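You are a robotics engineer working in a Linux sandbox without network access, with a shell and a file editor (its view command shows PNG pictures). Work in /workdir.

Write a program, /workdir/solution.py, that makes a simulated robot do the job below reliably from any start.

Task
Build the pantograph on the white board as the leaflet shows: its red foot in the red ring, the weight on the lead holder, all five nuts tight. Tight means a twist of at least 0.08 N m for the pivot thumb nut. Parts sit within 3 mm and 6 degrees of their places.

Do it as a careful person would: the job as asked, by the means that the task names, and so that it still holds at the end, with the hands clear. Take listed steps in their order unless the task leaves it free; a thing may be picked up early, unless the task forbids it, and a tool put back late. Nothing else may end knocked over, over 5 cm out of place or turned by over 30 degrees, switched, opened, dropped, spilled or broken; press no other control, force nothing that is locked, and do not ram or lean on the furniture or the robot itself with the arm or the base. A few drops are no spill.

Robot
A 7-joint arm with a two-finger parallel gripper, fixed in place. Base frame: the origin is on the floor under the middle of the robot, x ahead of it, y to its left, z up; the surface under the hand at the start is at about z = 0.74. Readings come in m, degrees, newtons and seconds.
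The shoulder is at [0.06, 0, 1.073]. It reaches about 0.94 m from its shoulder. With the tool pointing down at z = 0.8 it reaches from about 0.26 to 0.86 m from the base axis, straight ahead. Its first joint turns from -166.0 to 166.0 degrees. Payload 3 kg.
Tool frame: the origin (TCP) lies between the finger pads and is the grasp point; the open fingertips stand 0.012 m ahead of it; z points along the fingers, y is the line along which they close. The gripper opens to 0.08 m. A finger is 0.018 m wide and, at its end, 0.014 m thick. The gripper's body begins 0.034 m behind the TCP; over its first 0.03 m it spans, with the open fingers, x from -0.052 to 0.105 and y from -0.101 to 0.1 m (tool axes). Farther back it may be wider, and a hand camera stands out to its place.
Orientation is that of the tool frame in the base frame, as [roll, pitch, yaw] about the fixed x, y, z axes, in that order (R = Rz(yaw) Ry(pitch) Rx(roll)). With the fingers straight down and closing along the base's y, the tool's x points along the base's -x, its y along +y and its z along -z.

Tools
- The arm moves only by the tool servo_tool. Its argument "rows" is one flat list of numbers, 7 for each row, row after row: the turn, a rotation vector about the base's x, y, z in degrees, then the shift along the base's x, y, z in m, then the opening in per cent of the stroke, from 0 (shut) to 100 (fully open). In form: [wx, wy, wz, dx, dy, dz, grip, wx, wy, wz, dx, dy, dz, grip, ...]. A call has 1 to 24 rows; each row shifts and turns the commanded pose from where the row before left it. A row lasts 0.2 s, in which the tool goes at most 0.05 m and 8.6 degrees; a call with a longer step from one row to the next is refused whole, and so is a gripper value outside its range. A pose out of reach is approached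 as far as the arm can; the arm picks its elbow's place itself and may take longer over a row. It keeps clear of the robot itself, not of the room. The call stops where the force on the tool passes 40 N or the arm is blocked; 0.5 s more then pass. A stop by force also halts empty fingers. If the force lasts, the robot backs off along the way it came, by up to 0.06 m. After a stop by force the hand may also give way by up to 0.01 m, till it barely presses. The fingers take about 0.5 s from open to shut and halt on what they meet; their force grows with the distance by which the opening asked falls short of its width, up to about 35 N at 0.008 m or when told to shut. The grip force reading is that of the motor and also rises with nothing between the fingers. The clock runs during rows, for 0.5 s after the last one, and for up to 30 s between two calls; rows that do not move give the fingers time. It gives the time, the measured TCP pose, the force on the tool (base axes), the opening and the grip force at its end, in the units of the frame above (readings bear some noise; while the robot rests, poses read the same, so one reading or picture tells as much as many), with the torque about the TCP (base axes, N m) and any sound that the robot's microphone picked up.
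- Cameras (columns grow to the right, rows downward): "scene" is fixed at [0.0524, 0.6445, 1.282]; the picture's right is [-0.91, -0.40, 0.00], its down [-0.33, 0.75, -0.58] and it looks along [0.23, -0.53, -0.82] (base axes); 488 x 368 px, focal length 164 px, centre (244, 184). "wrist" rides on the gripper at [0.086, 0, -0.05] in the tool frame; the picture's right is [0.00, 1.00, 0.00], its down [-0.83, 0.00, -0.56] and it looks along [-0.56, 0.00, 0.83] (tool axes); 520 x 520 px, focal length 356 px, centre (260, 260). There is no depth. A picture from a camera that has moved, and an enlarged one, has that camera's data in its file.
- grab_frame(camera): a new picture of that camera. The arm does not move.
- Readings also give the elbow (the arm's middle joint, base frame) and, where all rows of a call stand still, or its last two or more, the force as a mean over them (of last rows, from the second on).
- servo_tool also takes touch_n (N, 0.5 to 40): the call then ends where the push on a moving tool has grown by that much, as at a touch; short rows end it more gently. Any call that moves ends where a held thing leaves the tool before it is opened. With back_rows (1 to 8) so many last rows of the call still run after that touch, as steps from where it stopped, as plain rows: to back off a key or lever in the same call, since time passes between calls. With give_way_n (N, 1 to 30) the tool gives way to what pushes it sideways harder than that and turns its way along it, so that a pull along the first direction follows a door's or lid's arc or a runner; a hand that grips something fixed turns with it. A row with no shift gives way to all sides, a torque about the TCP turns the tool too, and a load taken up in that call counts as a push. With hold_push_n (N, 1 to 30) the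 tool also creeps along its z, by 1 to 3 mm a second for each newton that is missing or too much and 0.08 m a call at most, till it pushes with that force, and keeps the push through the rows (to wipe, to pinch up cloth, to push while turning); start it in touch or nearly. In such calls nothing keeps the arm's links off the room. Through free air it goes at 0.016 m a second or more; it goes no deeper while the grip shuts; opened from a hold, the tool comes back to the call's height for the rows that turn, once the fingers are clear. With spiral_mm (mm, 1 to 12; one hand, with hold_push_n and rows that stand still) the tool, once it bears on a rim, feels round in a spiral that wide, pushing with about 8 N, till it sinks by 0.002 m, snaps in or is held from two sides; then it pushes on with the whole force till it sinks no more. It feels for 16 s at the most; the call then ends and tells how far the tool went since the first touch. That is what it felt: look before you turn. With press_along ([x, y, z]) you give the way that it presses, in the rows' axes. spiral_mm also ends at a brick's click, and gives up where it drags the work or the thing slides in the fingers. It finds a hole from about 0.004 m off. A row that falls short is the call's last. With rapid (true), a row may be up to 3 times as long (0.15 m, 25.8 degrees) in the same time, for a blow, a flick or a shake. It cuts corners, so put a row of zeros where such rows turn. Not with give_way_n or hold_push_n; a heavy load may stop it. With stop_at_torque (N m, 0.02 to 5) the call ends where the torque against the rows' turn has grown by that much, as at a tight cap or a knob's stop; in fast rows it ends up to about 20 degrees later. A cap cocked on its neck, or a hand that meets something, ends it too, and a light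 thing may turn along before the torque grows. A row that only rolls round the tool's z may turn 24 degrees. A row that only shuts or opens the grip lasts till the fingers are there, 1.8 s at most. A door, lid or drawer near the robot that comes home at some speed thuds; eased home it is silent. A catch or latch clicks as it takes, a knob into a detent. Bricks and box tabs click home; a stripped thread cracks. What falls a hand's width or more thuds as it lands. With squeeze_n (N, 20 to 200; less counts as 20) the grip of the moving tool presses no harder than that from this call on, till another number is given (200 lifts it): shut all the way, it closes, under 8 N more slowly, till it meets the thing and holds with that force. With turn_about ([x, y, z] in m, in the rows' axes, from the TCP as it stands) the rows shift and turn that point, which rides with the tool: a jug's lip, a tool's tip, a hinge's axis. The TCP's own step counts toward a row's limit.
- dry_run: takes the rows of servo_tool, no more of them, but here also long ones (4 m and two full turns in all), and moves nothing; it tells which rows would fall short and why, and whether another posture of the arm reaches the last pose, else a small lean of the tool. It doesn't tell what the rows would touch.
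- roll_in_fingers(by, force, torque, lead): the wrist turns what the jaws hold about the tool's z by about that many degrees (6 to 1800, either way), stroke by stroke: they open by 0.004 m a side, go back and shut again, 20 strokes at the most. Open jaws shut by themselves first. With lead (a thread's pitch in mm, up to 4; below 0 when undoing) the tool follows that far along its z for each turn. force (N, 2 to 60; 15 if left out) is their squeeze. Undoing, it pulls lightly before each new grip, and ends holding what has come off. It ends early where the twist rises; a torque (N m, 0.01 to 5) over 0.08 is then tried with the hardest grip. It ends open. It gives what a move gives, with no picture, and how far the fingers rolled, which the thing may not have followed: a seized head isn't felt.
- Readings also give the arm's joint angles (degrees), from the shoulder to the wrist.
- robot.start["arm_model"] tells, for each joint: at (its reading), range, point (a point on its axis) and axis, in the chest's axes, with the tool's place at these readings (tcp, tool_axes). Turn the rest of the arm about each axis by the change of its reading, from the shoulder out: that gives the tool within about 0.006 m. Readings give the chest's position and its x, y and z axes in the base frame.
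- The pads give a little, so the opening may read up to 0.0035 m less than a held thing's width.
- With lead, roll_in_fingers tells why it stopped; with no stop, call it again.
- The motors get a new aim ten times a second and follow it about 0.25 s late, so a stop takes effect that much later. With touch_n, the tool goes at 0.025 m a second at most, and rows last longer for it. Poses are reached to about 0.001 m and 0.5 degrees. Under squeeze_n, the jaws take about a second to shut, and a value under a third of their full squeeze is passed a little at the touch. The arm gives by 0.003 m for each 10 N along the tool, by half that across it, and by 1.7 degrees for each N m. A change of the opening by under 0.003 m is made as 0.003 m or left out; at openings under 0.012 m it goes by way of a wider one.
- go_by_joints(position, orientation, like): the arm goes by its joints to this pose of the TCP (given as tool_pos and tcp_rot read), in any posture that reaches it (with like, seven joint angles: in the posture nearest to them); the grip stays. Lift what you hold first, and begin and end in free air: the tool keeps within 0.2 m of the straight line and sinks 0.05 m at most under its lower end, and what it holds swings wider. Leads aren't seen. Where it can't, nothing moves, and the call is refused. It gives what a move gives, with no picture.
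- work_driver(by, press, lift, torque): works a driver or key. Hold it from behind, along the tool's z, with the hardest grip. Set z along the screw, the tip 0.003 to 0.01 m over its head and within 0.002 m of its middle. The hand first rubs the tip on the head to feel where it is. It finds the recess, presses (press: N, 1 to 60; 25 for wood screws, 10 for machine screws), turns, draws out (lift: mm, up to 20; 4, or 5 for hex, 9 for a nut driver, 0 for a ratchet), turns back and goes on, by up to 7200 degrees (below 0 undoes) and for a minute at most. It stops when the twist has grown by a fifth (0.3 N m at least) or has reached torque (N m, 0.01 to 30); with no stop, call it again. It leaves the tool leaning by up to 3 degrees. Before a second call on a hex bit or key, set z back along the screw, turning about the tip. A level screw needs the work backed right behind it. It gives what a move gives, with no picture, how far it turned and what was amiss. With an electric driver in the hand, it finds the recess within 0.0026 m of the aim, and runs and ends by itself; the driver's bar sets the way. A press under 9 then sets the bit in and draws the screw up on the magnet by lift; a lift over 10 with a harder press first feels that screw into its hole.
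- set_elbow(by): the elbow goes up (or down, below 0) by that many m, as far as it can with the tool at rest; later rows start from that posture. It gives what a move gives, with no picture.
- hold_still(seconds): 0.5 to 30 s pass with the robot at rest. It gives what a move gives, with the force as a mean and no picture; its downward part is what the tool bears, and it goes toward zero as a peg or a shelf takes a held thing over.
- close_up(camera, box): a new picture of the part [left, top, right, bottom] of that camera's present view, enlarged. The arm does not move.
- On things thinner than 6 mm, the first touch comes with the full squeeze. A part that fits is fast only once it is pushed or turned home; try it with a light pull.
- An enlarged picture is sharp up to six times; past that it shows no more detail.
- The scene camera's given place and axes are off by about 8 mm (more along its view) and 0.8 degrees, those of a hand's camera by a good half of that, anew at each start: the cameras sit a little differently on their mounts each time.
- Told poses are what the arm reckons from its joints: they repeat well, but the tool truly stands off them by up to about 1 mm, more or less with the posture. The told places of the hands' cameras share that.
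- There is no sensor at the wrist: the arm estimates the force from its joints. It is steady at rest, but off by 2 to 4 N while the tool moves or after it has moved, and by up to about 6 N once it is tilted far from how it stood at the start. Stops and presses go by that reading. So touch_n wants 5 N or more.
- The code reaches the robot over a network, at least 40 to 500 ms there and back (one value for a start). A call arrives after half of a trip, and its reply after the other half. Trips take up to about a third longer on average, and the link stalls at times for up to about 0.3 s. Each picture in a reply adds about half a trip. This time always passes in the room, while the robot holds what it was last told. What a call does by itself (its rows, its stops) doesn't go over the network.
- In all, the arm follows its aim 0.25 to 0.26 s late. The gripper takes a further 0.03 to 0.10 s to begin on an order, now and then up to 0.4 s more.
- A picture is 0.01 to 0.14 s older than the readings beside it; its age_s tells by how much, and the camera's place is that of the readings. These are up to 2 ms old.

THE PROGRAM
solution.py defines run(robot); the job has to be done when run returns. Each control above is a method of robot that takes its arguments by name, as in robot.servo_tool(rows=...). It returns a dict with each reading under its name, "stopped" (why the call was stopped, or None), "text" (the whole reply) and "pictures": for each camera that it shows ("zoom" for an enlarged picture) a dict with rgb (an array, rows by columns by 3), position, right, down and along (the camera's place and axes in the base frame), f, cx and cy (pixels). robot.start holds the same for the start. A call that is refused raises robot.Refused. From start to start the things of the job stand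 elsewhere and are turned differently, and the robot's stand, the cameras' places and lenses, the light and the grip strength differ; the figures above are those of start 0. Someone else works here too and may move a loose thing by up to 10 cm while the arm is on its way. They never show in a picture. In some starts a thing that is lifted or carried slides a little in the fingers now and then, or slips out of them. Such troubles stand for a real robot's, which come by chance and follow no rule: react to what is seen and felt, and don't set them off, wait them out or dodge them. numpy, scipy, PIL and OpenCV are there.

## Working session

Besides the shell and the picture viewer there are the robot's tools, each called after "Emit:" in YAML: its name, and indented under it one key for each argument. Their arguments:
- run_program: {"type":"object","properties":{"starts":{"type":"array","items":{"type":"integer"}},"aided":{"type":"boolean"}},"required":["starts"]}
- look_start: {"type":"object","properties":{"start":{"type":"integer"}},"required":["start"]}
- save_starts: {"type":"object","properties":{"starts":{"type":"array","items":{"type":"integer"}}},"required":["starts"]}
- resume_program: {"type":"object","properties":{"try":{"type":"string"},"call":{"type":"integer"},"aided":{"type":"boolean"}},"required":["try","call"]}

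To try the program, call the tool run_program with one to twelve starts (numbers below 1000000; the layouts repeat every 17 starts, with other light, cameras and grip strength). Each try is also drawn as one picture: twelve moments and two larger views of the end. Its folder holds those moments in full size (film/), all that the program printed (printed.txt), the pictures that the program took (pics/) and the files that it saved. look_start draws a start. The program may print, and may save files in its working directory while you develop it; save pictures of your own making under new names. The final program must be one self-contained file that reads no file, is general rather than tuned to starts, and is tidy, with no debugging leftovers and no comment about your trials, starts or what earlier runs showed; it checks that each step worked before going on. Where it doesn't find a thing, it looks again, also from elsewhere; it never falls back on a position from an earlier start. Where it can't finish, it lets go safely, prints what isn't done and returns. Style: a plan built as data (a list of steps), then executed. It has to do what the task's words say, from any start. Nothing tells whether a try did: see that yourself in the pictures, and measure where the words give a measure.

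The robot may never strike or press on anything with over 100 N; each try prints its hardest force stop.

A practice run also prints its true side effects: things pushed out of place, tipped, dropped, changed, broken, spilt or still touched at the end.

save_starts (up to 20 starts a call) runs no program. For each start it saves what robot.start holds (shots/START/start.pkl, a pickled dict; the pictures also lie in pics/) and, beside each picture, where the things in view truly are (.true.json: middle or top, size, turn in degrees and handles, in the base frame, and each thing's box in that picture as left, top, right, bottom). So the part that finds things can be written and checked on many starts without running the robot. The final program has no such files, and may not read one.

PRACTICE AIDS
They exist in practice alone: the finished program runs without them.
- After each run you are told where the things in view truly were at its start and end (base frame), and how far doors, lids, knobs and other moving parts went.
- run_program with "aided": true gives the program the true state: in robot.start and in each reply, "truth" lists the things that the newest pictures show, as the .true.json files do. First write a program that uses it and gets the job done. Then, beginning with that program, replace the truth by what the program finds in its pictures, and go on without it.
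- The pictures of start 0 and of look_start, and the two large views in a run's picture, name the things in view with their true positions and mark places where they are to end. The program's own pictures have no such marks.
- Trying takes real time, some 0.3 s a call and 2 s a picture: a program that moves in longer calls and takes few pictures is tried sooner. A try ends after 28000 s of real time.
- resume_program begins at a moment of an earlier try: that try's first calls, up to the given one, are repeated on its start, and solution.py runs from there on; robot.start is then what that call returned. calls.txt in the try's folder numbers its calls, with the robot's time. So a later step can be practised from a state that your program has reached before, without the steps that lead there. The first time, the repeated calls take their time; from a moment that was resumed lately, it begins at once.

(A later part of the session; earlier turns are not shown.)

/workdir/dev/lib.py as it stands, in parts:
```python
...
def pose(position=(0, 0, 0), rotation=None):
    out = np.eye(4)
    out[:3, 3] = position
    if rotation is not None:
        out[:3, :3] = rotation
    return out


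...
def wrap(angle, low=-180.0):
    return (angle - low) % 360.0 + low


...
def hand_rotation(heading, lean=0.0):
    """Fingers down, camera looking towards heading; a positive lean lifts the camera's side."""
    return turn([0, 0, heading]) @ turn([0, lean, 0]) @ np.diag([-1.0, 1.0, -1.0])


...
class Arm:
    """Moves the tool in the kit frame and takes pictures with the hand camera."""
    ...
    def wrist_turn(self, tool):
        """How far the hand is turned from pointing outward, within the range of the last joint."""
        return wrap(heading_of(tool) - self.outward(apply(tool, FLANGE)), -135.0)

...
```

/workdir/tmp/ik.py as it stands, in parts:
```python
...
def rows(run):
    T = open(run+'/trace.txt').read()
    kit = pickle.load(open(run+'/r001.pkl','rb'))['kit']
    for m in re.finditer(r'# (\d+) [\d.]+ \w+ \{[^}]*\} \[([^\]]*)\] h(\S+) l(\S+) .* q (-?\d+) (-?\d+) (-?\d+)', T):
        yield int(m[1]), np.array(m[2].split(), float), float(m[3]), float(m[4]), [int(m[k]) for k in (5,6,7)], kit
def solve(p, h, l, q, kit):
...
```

```bash
cd /workdir; cat > tmp/ik2.py <<'EOF'
sys_path = __import__('sys').path; sys_path.insert(0,'/workdir/tmp')
from ik import *
class R: start = S
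arm = Arm(R)
for run in sorted(glob.glob('/workdir/runs/03[0135]_start*')):
    if not os.path.exists(run+'/r001.pkl') or run.endswith('108'): continue
    out = []
    for n,p,h,l,q,kit in rows(run):
        if n < 30 or l < 8: continue
        arm.kit = kit
        dev = wrap(-q[2] - arm.wrist_turn(pose(p, hand_rotation(h))))
        if abs(dev) > 65:
            c,l2,x = solve(p,h,l,q,kit)
            if abs(x[2]) > 75: out.append((n, round(l2), q[1], int(x[2]), int(x[3]), round(c)))
    if out: print(run[-12:], len(out), out[:6], flush=True)
EOF
timeout 500 python3 tmp/ik2.py | cut -c1-230
```

```text
/030_start55 7 [(152, 30, 16, -79, 26, 0), (575, -21, 20, 95, 7, 7), (576, -20, 20, 98, 6, 8), (577, -20, 18, 103, 6, 7), (578, -21, 18, 106, 6, 9), (579, -21, 20, 100, 6, 9)]
/030_start57 13 [(680, 50, -35, 80, 73, 0), (683, 50, -15, 78, 59, 0), (684, 50, -15, 79, 59, 0), (685, 50, -14, 81, 58, 1), (686, 50, -14, 81, 59, 0), (687, 50, -14, 81, 59, 0)]
/030_start66 16 [(129, 30, 18, -75, 29, 0), (203, 30, 19, -89, 24, 0), (923, 42, 22, -94, 46, 0), (925, 42, 18, -96, 40, 0), (926, 42, 17, -99, 41, 0), (927, 42, 17, -100, 42, 0)]
/030_start74 6 [(569, 50, -34, 80, 73, 0), (572, 50, -14, 79, 59, 0), (573, 50, -13, 80, 57, 1), (574, 50, -13, 80, 59, 0), (575, 50, -13, 80, 58, 0), (576, 50, -13, 80, 57, 1)]
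/030_start80 15 [(479, 48, 11, 125, 36, 0), (480, 50, 11, 134, 38, 0), (482, 50, 10, 135, 40, 0), (483, 50, 10, 136, 40, 0), (484, 50, 10, 136, 40, 0), (485, 50, 9, 136, 42, 0)]
/031_start57 7 [(696, 50, -38, 79, 75, 0), (697, 50, -36, 81, 74, 0), (701, 50, -17, 80, 60, 0), (702, 50, -16, 80, 60, 0), (703, 50, -16, 81, 60, 0), (704, 50, -16, 81, 60, 0)]
/031_start61 10 [(817, 50, -22, 101, 52, 0), (818, 50, -21, 102, 53, 0), (820, 50, -22, 100, 54, 0), (821, 50, -18, 103, 48, 0), (822, 50, -17, 104, 47, 0), (823, 50, -17, 104, 48, 0)]
/031_start63 22 [(751, 50, -41, 111, 61, 0), (752, 50, -39, 112, 63, 0), (753, 50, -18, 108, 53, 0), (755, 50, -19, 105, 51, 0), (756, 50, -12, 113, 45, 0), (757, 50, -12, 114, 45, 0)]
/031_start66 2 [(726, -28, -7, 76, 25, 9), (727, -28, -7, 76, 25, 9)]
/031_start83 2 [(188, 30, 23, -76, 4, 0), (276, 30, 16, -76, 2, 0)]
/033_start84 13 [(108, 30, 0, -80, 23, 0), (663, 40, -34, 75, 53, 0), (664, 50, -32, 113, 55, 0), (665, 50, -31, 115, 58, 0), (666, 50, -22, 114, 53, 0), (668, 50, -23, 109, 50, 0)]
/033_start88 7 [(859, -29, 2, 81, 20, 31), (861, -29, 1, 91, 20, 38), (862, -29, 1, 93, 20, 38), (863, -29, 1, 94, 21, 35), (864, -29, 1, 94, 21, 35), (865, -29, 1, 92, 20, 38)]
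/033_start91 17 [(660, 50, -42, 81, 78, 0), (661, 50, -41, 83, 78, 0), (665, 50, -14, 78, 59, 0), (666, 50, -13, 79, 58, 0), (667, 50, -12, 81, 57, 0), (668, 50, -12, 81, 57, 0)]
/033_start93 6 [(613, 48, -15, -78, 33, 0), (614, 48, -15, -82, 31, 1), (615, 47, -14, -81, 32, 0), (616, 47, -14, -82, 32, 0), (617, 47, -14, -79, 33, 0), (618, 47, -14, -79, 33, 0)]
035_start107 1 [(497, 30, -17, -86, 18, 0)]
035_start110 1 [(926, 30, 27, -132, 3, 0)]
035_start112 16 [(566, 32, -2, -76, 21, 0), (567, 32, -5, -83, 19, 0), (568, 32, -6, -86, 17, 1), (569, 32, -6, -87, 17, 1), (570, 32, -4, -80, 20, 0), (571, 32, -4, -79, 20, 0)]
035_start114 11 [(696, 50, -36, 107, 57, 0), (697, 50, -34, 109, 60, 0), (698, 50, -26, 108, 56, 0), (700, 50, -27, 106, 54, 0), (701, 50, -20, 113, 48, 0), (702, 50, -20, 114, 48, 0)]
```

```bash
cd /workdir; ls; wc -l dev/src/*.py; cat dev/src/b_arm.py
```

```text
__pycache__
data
dev
pics
runs
shots
solution.py
start0
tmp
   135 dev/src/a_head.py
   254 dev/src/b_arm.py
   222 dev/src/c_board.py
   181 dev/src/d_shapes.py
   218 dev/src/e_fit.py
   125 dev/src/f_spot.py
   324 dev/src/g_bench.py
   237 dev/src/h_plan.py
   644 dev/src/i_work.py
   116 dev/src/j_run.py
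  2456 total
# ---------------------------------------------------------------------------------------------
# The arm and its camera
# ---------------------------------------------------------------------------------------------

def camera_pose(picture):
    axes = np.array([picture["right"], picture["down"], picture["along"]]).T
    return pose(1000 * np.array(picture["position"]), Rotation.from_matrix(axes).as_matrix())


def tool_pose(reply):
    rotation = Rotation.from_euler("xyz", reply["tcp_rot"], degrees=True).as_matrix()
    return pose(1000 * np.array(reply["tool_pos"]), rotation)


class View:
    """A picture, with the poses of the camera and the tool that took it."""

    def __init__(self, picture, camera, tool):
        self.rgb = np.asarray(picture["rgb"])
        self.focal = picture["f"]
        self.centre = np.array([picture["cx"], picture["cy"]]) - 0.5
        self.told = camera_pose(picture)
        self.camera, self.tool = camera, tool
        self.opening = 80.0
        self.blockers, self.fields, self.smoothed = [], {}, {}

    @cached_property
    def log(self):
        return np.log(self.rgb.astype(np.float32) + 12.0)

    def smooth(self, blur):
        blur = round(float(blur) * 2) / 2
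        if blur not in self.smoothed:
            self.smoothed[blur] = cv2.GaussianBlur(colour_boost(self.log), (0, 0), blur)
        return self.smoothed[blur]

    @property
    def eye(self):
        return self.camera[:3, 3]

    def project(self, points):
        local = (np.asarray(points, float) - self.eye) @ self.camera[:3, :3]
        return local[..., :2] / np.maximum(local[..., 2:], 1.0) * self.focal + self.centre

    def inside(self, pixels, margin=2):
        size = np.array(self.rgb.shape[1::-1])
        return ((pixels >= margin) & (pixels <= size - 1 - margin)).all(-1)

    def behind_fingers(self, points):
        """Whether a finger lies on the line of sight to each point."""
        back = inverse(self.tool)
        eye, rays = apply(back, self.eye), apply(back, points)
        rays = rays - eye + 1e-9
        half, hidden = self.opening / 2, False
        for side in (-1, 1):
            for inner, outer, wide, top, tip in FINGER_BOXES:
                a = (np.array([-wide - 1, side * (half + inner - 0.5), top]) - eye) / rays
                b = (np.array([wide + 1, side * (half + outer + 2), tip + 1]) - eye) / rays
                enter, leave = np.minimum(a, b).max(-1), np.maximum(a, b).min(-1)
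                hidden = hidden | ((enter < leave) & (enter < 1))
        return hidden

    def behind_blockers(self, points):
        hidden = np.zeros(len(points), bool)
        for shape, place in self.blockers:
            back = inverse(place)
            hidden |= shape.hides(apply(back, self.eye), apply(back, points), -0.5)
        return hidden

    def sees(self, points, margin=2):
        points = np.asarray(points, float)
        shown = np.array(self.inside(self.project(points), margin))
        shown[shown] = ~self.behind_fingers(points[shown])
        return shown


def sample(image, pixels):
    grid = np.asarray(pixels, np.float32)
    flat = grid.reshape(grid.shape[0], -1, 2)
    values = cv2.remap(image, flat[..., 0], flat[..., 1], cv2.INTER_LINEAR, borderMode=cv2.BORDER_REPLICATE)
    return values.reshape(grid.shape[:-1] + image.shape[2:])


# A finger as boxes: inner and outer face from the pad, half width, upper and lower end along the tool's z.
FINGER_BOXES = [(0.0, 14.0, 9.0, -10.0, 12.0), (5.0, 27.0, 11.0, -40.0, -6.0)]
FINGERTIP = 12.0
SHOULDER = np.array([60.0, 0.0, 1073.0])
FLANGE = np.array([0.0, 0.0, -210.0])
WRIST_RANGE = (270.0, 704.0)
OVER_TABLE = pose([0, 0, TABLE_IN_BASE - TABLE_Z])  # stands in for the kit's frame till the board is found


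class Arm:
    """Moves the tool in the kit frame and takes pictures with the hand camera."""

    def __init__(self, robot):
        self.robot = robot
        self.reply = robot.start
        self.measured = tool_pose(robot.start)
        self.bias = np.eye(4)
        self.commanded = self.measured.copy()
        self.opening = 1000 * robot.start["gripper_width"]
        picture = robot.start["pictures"]["wrist"]
        self.mount = inverse(self.measured) @ camera_pose(picture)
        self.lens = picture
        self.correction = np.eye(4)
        self.kit = OVER_TABLE

    @property
    def tool(self):
        return inverse(self.kit) @ self.measured

    @property
    def aim(self):
        return inverse(self.kit) @ self.commanded

    @property
    def width(self):
        return 1000 * self.reply["gripper_width"]

    @property
    def camera_in_tool(self):
        return self.mount @ self.correction

    def outward(self, point):
        """The heading that points from the shoulder to this point."""
        return bearing(np.asarray(point)[:2] - apply(inverse(self.kit), SHOULDER)[:2])

    def wrist_turn(self, tool):
        """How far the hand is turned from pointing outward, within the range of the last joint."""
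        return wrap(heading_of(tool) - self.outward(apply(tool, FLANGE)), -135.0)

    def reaches(self, tool, slack=0.0):
        along, flange = tool[:3, 2], apply(tool, FLANGE) - apply(inverse(self.kit), SHOULDER)
        wrist = np.linalg.norm(flange - 88 * unit(flange - (flange @ along) * along))
        return WRIST_RANGE[0] - slack < wrist < WRIST_RANGE[1] + slack

    def call(self, control, **arguments):
        self.reply = getattr(self.robot, control)(**arguments)
        self.measured = nudged(tool_pose(self.reply), self.bias)
        trace(control, arguments, self.reply)  #DBG
        return self.reply

    def between(self, start, end, step, step_turn=8.0):
        """Poses from start to end, turning the way that the wrist's range allows."""
        wound = -self.reply["joint angles"][6]
        change = self.wrist_turn(end) - wound - wrap(self.wrist_turn(start) - wound)
        sweep = (wrap(self.outward(apply(end, FLANGE)) - self.outward(apply(start, FLANGE)))
                 + (wrap(change) if abs(wrap(change)) < 20 else change))
        rest = turn_of(turn([0, 0, -sweep]) @ end[:3, :3] @ start[:3, :3].T)
        shift = end[:3, 3] - start[:3, 3]
        count = int(max(1, np.ceil(np.linalg.norm(shift) / step),
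                        np.ceil((abs(sweep) + np.linalg.norm(rest)) / step_turn)))
        return [pose(start[:3, 3] + s * shift, turn([0, 0, s * sweep]) @ turn(s * rest) @ start[:3, :3])
                for s in np.arange(1, count + 1) / count]

    def follow(self, poses, **options):
        """Runs through the poses, a row each. Returns why the robot stopped, or None."""
        for first in range(0, len(poses), 24):
            rows, way = [], [self.commanded] + [self.kit @ target for target in poses[first:first + 24]]
            for shift, twist in map(gap, way, way[1:]):
                rows += [*twist, *shift / 1000, min(100.0, self.opening / 0.8)]
            stopped = self.call("servo_tool", rows=[float(v) for v in rows], **options)["stopped"]
            self.commanded = self.measured.copy() if stopped else way[-1]
            if stopped:
                return stopped
        self.settle(0.3)
        return None

    def settle(self, share):
        """Draws the reckoned command towards the measured pose, which scatters about the true command."""
        shift, twist = gap(self.commanded, self.measured)
        if np.linalg.norm(shift) > 4 or np.linalg.norm(twist) > 2:
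            share = 1.0
        self.commanded = nudged(self.commanded, pose(share * shift, turn(share * twist)))

    def move(self, *targets, step=40.0, **options):
        poses, start = [], self.aim
        for target in targets:
            poses += self.between(start, target, step)
            start = target
        return self.follow(poses, **options)

    def grip(self, opening, **options):
        self.opening = opening
        self.follow([self.aim], **options)

    def wind(self, to, opening, push=0.0, step=22.0, **options):
        """Sets the fingers, sinks by the push and rolls about the vertical to this turn of the wrist."""
        start, self.opening = self.aim, opening
        sweep = to - self.wrist_turn(start)
        return self.follow([start] + [nudged(start, pose(-push * UP, turn(angle * UP)))
                                      for angle in np.linspace(0, sweep, int(abs(sweep) / step) + 2)], **options)

    def unscrew(self, pitch):
        self.call("roll_in_fingers", by=-1800, force=15, torque=0.3, lead=-pitch)
        self.commanded, self.opening = self.measured.copy(), self.width

    @property
    def swivel(self):
        """How far the upper arm is rolled out of its usual posture."""
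        return abs(self.reply["joint angles"][2])

    def lift_elbow(self):
        if self.swivel > 30:
            self.call("set_elbow", by=0.2)
            self.settle(0.3)

    def untwist(self):
        """Goes by the joints to the usual posture for the tool's present pose."""
        position = self.reply["tool_pos"]
        like = [bearing(1000 * np.array(position) - SHOULDER), 20, 0, 110, 0, 60, self.reply["joint angles"][6]]
        with suppress(self.robot.Refused):
            self.call("go_by_joints", position=position, orientation=self.reply["tcp_rot"], like=like)
            self.settle(1.0)

    def foresee(self, tool):
        """A stand-in view that tells what the camera would have in sight with the tool there."""
        view = View(self.lens, tool @ self.camera_in_tool, tool)
        view.opening = self.width
        return view

    def view_of(self, picture):
        """The picture as a view. Its camera data tell the tool's pose best, so the readings are tied to them."""
        tool = camera_pose(picture) @ inverse(self.mount)
        shift, twist = gap(self.measured, tool)
        change = pose(shift, turn(twist))
        self.bias, self.commanded, self.measured = nudged(self.bias, change), nudged(self.commanded, change), tool
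        told = inverse(self.kit) @ camera_pose(picture)
        view = View(picture, told @ self.correction, told @ inverse(self.mount))
        view.opening = self.width
        return view

    def photo(self, points=None, border=0.0):
        """A picture of the whole view, or one enlarged on these points and a border round them."""
        if points is not None:
            whole, points = self.foresee(self.tool), np.atleast_2d(points)
            pixels = whole.project(points)
            grow = border * whole.focal / ((points - whole.eye) @ whole.camera[:3, 2]).clip(30)[:, None]
            size = whole.rgb.shape[0]
            low, high = (pixels - 1.2 * grow).min(0).clip(0, size), (pixels + 1.2 * grow).max(0).clip(0, size)
            side = int(max(size / 6 + 1, (high - low).max()))
            if side < 0.9 * size:
                left, top = (int(v) for v in ((low + high - side) / 2).clip(0, size - side))
                reply = self.robot.close_up(camera="wrist", box=[left, top, left + side, top + side])
                return self.view_of(reply["pictures"]["zoom"])
        return self.view_of(self.robot.grab_frame(camera="wrist")["pictures"]["wrist"])

    def looking(self, point, distance, heading, lean):
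        """The tool pose whose camera has the point in mid-picture."""
        rotation = hand_rotation(heading, lean)
        return pose(np.asarray(point) - rotation @ apply(self.camera_in_tool, (0, 0, distance)), rotation)
```

```bash
cd /workdir; sed -n 1,330p dev/src/i_work.py
```

```text
# ---------------------------------------------------------------------------------------------
# Moving, looking at parts and taking them
# ---------------------------------------------------------------------------------------------

TRAY_ENDS = [(-320, 70), (-320, -90), (320, -90), (320, 70)]
FULL_SQUEEZE, LIGHT_SQUEEZE = 200, 25
WHOLE_KIT = [(-400, -130), (-400, 90), (-150, 50), (-150, -110), (150, -110), (150, 50), (400, 90), (400, -130)]


class Handler:
    """Handles one loose part at a time."""

    def __init__(self, robot):
        self.arm, self.bench = Arm(robot), Bench()
        self.held, self.hold, self.held_width, self.taken_from, self.taken_with = None, None, None, None, None
        self.pads_aside, self.barred = 0.0, []

    # -- Moving ---------------------------------------------------------------------------------

    def clearance(self, tool, obstacles):
        free = room(tool, hand_boxes(self.arm.opening), obstacles).min()
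        return min(free, room(tool @ self.hold, self.held.shape.boxes(), obstacles).min()) if self.held else free

    def check_hold(self, stopped=None):
        """Raises if the fingers have lost their part, which is then looked for under them."""
        if self.held and (abs(self.arm.width - self.held_width) > 4.5 or "left" in (stopped or "")):
            part, self.held = self.held, None
            part.place = self.arm.tool @ self.hold
            part.place = raised(part.place, floor_at(part.middle) + part.shape.top / 2 - part.middle[2])
            part.score = JUST_HANDLED
            raise Trouble(f"the {part.shape.name} is not in the fingers")

    def go(self, *targets, **options):
        """A move that has to arrive, with whatever is held."""
        stopped = self.arm.move(*targets, **options)
        self.check_hold(stopped)
        shift, twist = gap(self.arm.tool, targets[-1])
        if stopped or np.linalg.norm(shift) > 5 or np.linalg.norm(twist) > 3:
            self.barred.append(targets[-1])
            raise Trouble(f"the hand did not get there: {stopped or 'out of reach'}")

    def rise(self, height, step=10.0):
        self.check_hold(self.arm.move(raised(self.arm.aim, height), step=step))

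    def lower(self, tool, touch):
        """Goes down to the pose till it touches. Returns how far above the pose it ends."""
        stopped = self.arm.move(tool, step=3.0, touch_n=touch)
        self.check_hold(stopped)
        return self.arm.tool[2, 3] - tool[2, 3] if stopped else 0.0

    def travel(self, goal):
        """Goes up, across and down, no higher than it takes to clear everything; on a long way, by more if it can."""
        start, obstacles = self.arm.aim, self.bench.obstacles(self.held)
        for most, lift in product((27, 18, 10), (0, 10, 20, 35, 55, 80, 120, 180, 260)):
            level = min(start[2, 3], goal[2, 3]) + lift
            first, last = (raised(tool, max(0.0, level - tool[2, 3])) for tool in (start, goal))
            straight = self.arm.between(first, last, 15.0, 4.0)
            bulges = np.sin(np.pi * np.arange(1, len(straight) + 1) / len(straight))
            margin = min(9 + len(straight), most)
            for inward in (0, 60, 130, -60):
                way = [shifted(tool, -inward * bulge * towards(self.arm.outward(tool[:3, 3])))
                       for tool, bulge in zip(straight, bulges)]
                if (all(self.arm.reaches(tool, 12) for tool in [first] + way)
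                        and all(self.clearance(tool, obstacles) > margin for tool in [first, last] + way)):
                    if first[2, 3] > start[2, 3] + 1:
                        self.go(first, step=25.0)
                    self.go(*way[::-2][::-1])
                    if last[2, 3] > goal[2, 3] + 1:
                        self.go(goal, step=15.0)
                    return
        raise Trouble("there is no free way for the hand")

    def look(self, point, distance, leans, avoid=(), border=None, part=None):
        """A picture of the point from the first viewpoint that has room and shows the part, if there is one.

        The hand is turned well away from the headings to avoid.
        """
        arm, obstacles = self.arm, self.bench.obstacles()
        blockers = self.bench.in_front_of(part) if part else []
        if arm.swivel > 80:
            self.travel(pose((0, -60, 300), hand_rotation(arm.outward((0, -60)))))
            arm.untwist()

        def hindrance(tool):
            view = arm.foresee(tool)
            view.blockers = blockers
            hidden = view.behind_blockers(apply(part.place, part.shape.core())).mean() if part else 0
            return round(3 * hidden) + 3 * any(np.linalg.norm(gap(tool, other)[0]) < 40 for other in self.barred)

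        headings = [arm.outward(point) + swing for swing in (0, 45, -45, 90, -85, 135, 180)]
        headings = [h for h in headings if all(abs(wrap(h - other)) > 50 for other in avoid)]
        headings.sort(key=lambda h: abs(arm.wrist_turn(pose(point, hand_rotation(h))) - arm.wrist_turn(arm.aim)))
        for tool in sorted((arm.looking(point, distance + farther, heading, lean)
                            for farther in (0, 40, 90) for lean in leans for heading in headings), key=hindrance):
            if arm.reaches(tool) and self.clearance(tool, obstacles) > 15:
                self.travel(tool)
                arm.lift_elbow()
                view = arm.photo() if border is None else arm.photo(point, border)
                view.blockers = blockers
                return view
        raise Trouble("there is no viewpoint within reach")

    def look_down_on(self, part):
        self.arm.grip(80.0)
        return self.look(part.middle, 170 + 0.5 * part.shape.size, (30, 20, 10, 0, -10), part=part)

    def look_aside(self, part, first):
        """A close view of the part that goes with the first: across a bar, or from another side of a round part."""
        yaw, size = bearing(part.place[:3, 0]), part.shape.size
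        avoid = [yaw, yaw + 180] if part.shape.slabs else [heading_of(first.tool)]
        views = [first, self.look(part.middle, 140 + 0.4 * size, (0, 12, -10, 24, -22), avoid, 0.5 * size + 25, part)]
        first.blockers = views[1].blockers
        return views

    def standing_off(self, tool, offset, obstacles):
        """The pose shifted along its own axes, or as near to that as there is room and reach."""
        for share in (1.0, 0.5, 0.0):
            for lift in range(0, 61, 6):
                goal = raised(tool @ pose(np.multiply(offset, (share, share, 1))), lift)
                if self.arm.reaches(goal) and self.clearance(goal, obstacles) > 10:
                    return goal
        return raised(tool, 45)

    def home_in(self, tool):
        """Goes to the pose, and once more if the arm misses it by more than it usually does."""
        for _ in range(3):
            self.go(tool, step=12.0)
            shift, twist = gap(self.arm.tool, tool)
            if np.linalg.norm(shift[:2]) < 0.7 and abs(twist[2]) < 0.35:
                break

    def get_clear(self):
        """Rises clear of everything; empty fingers open first."""
        if not self.held and self.arm.width < 60:
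            self.arm.grip(max(self.arm.width + 6, 20.0))
        if self.arm.tool[2, 3] < 100:
            self.rise(110 - self.arm.tool[2, 3])

    # -- Finding --------------------------------------------------------------------------------

    def survey(self, centres):
        self.arm.grip(80.0)
        views = [self.look(np.array([*centre, TRAY_Z]), 330, (28, 18, 8, -4)) for centre in centres]
        if self.bench.tone is None:
            self.bench.tone = tray_tone(views)
        self.bench.take_stock(views)
        print("stock", [(p.shape.name, round(p.score, 1), *p.middle[:2].round().astype(int).tolist()) for p in self.bench.parts if not p.fitted], file=_log)  #DBG

    def find(self, shape):
        """A loose part of this shape, measured from close by. Looks ever farther round where none is at hand."""
        bench = self.bench
        last = max(bench.loose(shape), key=bench.merit, default=None)
        nearby = [last.middle[:2] + [0, y] for y in (-40, 40)] if last else TRAY_ENDS
        for centres, least in (((), 0.2), (nearby, 0.2), (WHOLE_KIT, 0.2), (TRAY_ENDS, -np.inf)):
            if centres:
                self.survey(centres)
            for _ in range(len(bench.loose(shape)) + 1):
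                part = max(bench.loose(shape), key=bench.merit, default=None)
                part = part and bench.merit(part) > least and self.inspect(part)
                if part:
                    return part
        raise Trouble(f"no {shape.name} was found")

    def inspect(self, expected):
        """Looks at a part from two sides. Returns it as it lies now, or None."""
        shape, bench = expected.shape, self.bench
        above = self.look_down_on(expected)
        above.blockers = [(part.shape, part.place) for part in bench.parts if part.fitted]
        bench.parts.remove(expected)
        bench.take_stock([above], [s for s in STOCK if s is shape or not s.slabs])
        near = [p for p in bench.loose(shape) if np.linalg.norm((p.middle - expected.middle)[:2]) < 130]
        part = max(near, key=lambda p: min(bench.merit(p), 1.2) - p.distance(expected) / 100, default=expected)
        views = self.look_aside(part, above)
        if shape.slabs:
            part.place, fit = fit_bar(views, shape, part.middle, bearing(part.place[:3, 0]), bench.tone)
        else:
            part.place, fit = fit_round(views, shape, part.place, bench.tone)
        report("inspect", part, fit, views)  #DBG
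        if bench.is_double(part):
            fit = 0.0
        if fit < (least_fit(part) if near or shape.slabs else 0.58):
            bench.dismiss(part, 1.0 if fit < 0.35 else 0.4)
            return None
        bench.confirm(part)
        return part

    # -- Taking and letting go ------------------------------------------------------------------

    def reach_for(self, part, grasp):
        """Looks at the part once more, and lowers the open fingers round it."""
        arm, shape = self.arm, part.shape
        hold = inverse(grasp.tool) @ part.place
        arm.grip(grasp.opening)
        self.travel(self.standing_off(grasp.tool, (-50, 0, -70), self.bench.obstacles()))
        arm.lift_elbow()
        view = arm.photo(apply(part.place, shape.hull(20.0)), 8)
        view.blockers = self.bench.in_front_of(part)
        place, fit = locate_near([view], shape, part.place, (4, 4, 0), [2, 2, 0.3, 0.2, 0.2, 1])
        report("before grasp", Part(shape, place), fit, [view], part.place)  #DBG
        if share_shown(view, shape, place) > 0.2:
            if fit < 0.45:
                raise Trouble(f"the {shape.name} is no longer where it was")
            part.place = place
        tool = above_floor(part.place @ inverse(hold) @ pose((0, -self.pads_aside, 0)), grasp.opening)
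        self.travel(raised(tool, 40 if shape is HOLDER else 25))
        self.home_in(raised(tool, 14))
        if self.lower(tool, 8) > 1.5:
            raise Trouble(f"the fingers met something beside the {shape.name}")

    def take(self, part, grasp):
        arm, shape = self.arm, part.shape
        self.reach_for(part, grasp)
        arm.grip(0.0, squeeze_n=FULL_SQUEEZE)
        self.held, self.held_width, self.hold = part, grasp.width, inverse(arm.tool) @ part.place
        self.taken_from, self.taken_with = part.place, arm.tool
        self.check_hold()
        if np.any(grasp.way_out):
            self.check_hold(arm.move(shifted(arm.aim, grasp.way_out + 0.5 * UP), step=3.0, touch_n=6))
            self.taken_from, self.taken_with = arm.tool @ self.hold, arm.tool
        self.rise(45 if shape is HOLDER else 18, 6.0)
        if grasp.width == shape.width:
            self.hold = centred(shape, self.hold)
            self.look_in_hand()
            if not shape.slabs:
                self.pads_aside = float(np.clip(apply(self.hold, shape.middle)[1], -2.5, 2.5))

    def look_in_hand(self):
        """Measures how the part sits in the fingers. Returns by how many degrees it has turned there."""
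        shape, before = self.held.shape, self.hold
        view = self.arm.photo(apply(self.arm.tool @ before, shape.hull(20.0)), 10)
        place, fit = locate_in_hand(view, shape, before)
        report("in hand", Part(shape, place), fit, [view], view.tool @ before)  #DBG
        if fit < 0.5:
            raise BadHold(f"the {shape.name} is not seen in the fingers")
        self.hold = squared(shape, inverse(view.tool) @ place)
        return angle_between(before[:3, 2], self.hold[:3, 2])

    def let_go(self):
        part, self.held = self.held, None
        part.place, part.score = self.arm.tool @ self.hold, JUST_HANDLED
        self.arm.grip(self.held_width + 8)
        self.rise(45)

    def put_down(self, tool):
        self.travel(raised(tool, 45 if self.held.shape is HOLDER else 18))
        self.lower(tool, 6)
        self.let_go()

    def put_back(self):
        """Puts down what is held: a small part in a free place, any other where it was taken."""
        if not self.held:
            return
        arm, part, obstacles = self.arm, self.held, self.bench.obstacles(self.held)
        if part.shape in DISCS:
            options = set_downs(arm, part.shape, free_places(arm, part, obstacles), self.hold)
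        else:
            options = [(above_floor(raised(self.taken_from @ inverse(self.hold), 0.5), self.held_width + 8), 0.0)]
        tool = best_of(arm, options, self.held_width + 8, obstacles)[1]
        self.put_down(self.taken_with if tool is None else tool)

    def put_down_here(self):
        if self.held:
            self.lower(raised(self.arm.aim, TABLE_Z - self.arm.aim[2, 3]), 6)
            self.let_go()

    def draw_out(self, part):
        """Presses the closed fingertips on a part that they cannot get round, and draws it into the open."""
        arm = self.arm
        grasp = None if part.shape.slabs else rake(arm, part, self.bench.obstacles(part))
        if grasp is None:
            self.bench.dismissed.append((part, 1.0))
            raise Trouble(f"the hand has no room to take the {part.shape.name}")
        print("RAKE", part.shape.name, grasp.tool[:3, 3].round(), np.round(grasp.way_out), file=_log)  #DBG
        self.reach_for(part, grasp)
        arm.follow([arm.aim] * 4 + arm.between(arm.aim, shifted(arm.aim, grasp.way_out), 4.0), hold_push_n=6)
        arm.settle(1.0)
        self.rise(45)
        part.place, part.score = shifted(part.place, grasp.way_out), JUST_HANDLED

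    def restage(self, part):
        """Moves a part to a free place within easy reach, and turns it as near to upright as the hand can."""
        arm, obstacles = self.arm, self.bench.obstacles(part)
        endings = partial(set_downs, arm, part.shape, free_places(arm, part, obstacles))
        grasp = choose_grasp(arm, self.bench, part, grasps(part, LEANS, any_way=True), endings)
        if grasp is None:
            return self.draw_out(part)
        print("RESTAGE", part.shape.name, grasp.width, round(angle_between(grasp.tool[:3, 2], -UP)), np.round(grasp.way_out), file=_log)  #DBG
        self.take(part, grasp)
        tool = best_of(arm, endings(self.hold), grasp.width + 8, obstacles)[1]
        if tool is None:
            raise BadHold(f"the hand has no room to put the {part.shape.name} down")
        self.put_down(tool)


# ---------------------------------------------------------------------------------------------
# Fitting parts and checking the work
# ---------------------------------------------------------------------------------------------

THREAD_PITCH, TIGHT = 1.0, 0.12
STROKE_FROM, STROKE_TO = 190.0, -85.0
SLACK, MOST_SLACK, SPRING_BACK, MOST_SWING = 1.3, 2.6, 0.5, 10.0


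def misfit(seats):
    """By how much two studs stand farther apart, or nearer, than a bar's holes."""
    return abs(np.linalg.norm(seats[1] - seats[0]) - PITCH) if len(seats) == 2 else 0.0


def crooked_bar(aside, slack):
    """The step whose bar is to be set straight next, or None. What the two long bars lie aside adds up at the lead."""
    long_bars = {step: abs(off) for step, off in aside.items() if step.shape in (LONG_PALE, LONG_DARK)}
    worse = max(long_bars, key=long_bars.get) if np.linalg.norm(list(long_bars.values())) > slack else None
    return next((step for step, off in aside.items() if abs(off) > slack), worse)


class Builder(Handler):
    """Fits the parts and keeps track of the steps that are done."""

    def __init__(self, robot):
        super().__init__(robot)
        self.placed, self.begun, self.misses, self.nut_sightings = {}, set(), 0, []

    def find_seated(self, step):
        """The part that is on the step's seats, or a small one that lies askew right beside them, or None."""
        shape, part = step.shape, Part(step.shape, raised(step.goal(), 2))
        views = self.look_aside(part, self.look_down_on(part))
        for view in views:
            view.blockers = [(other.shape, other.place) for other in self.placed.values()]
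        if shape.slabs:
            part.place = locate_near(views, shape, part.place, (4, 4, 2), [3, 3, 3, 0.5, 2, 1], range(-2, 3))[0]
```

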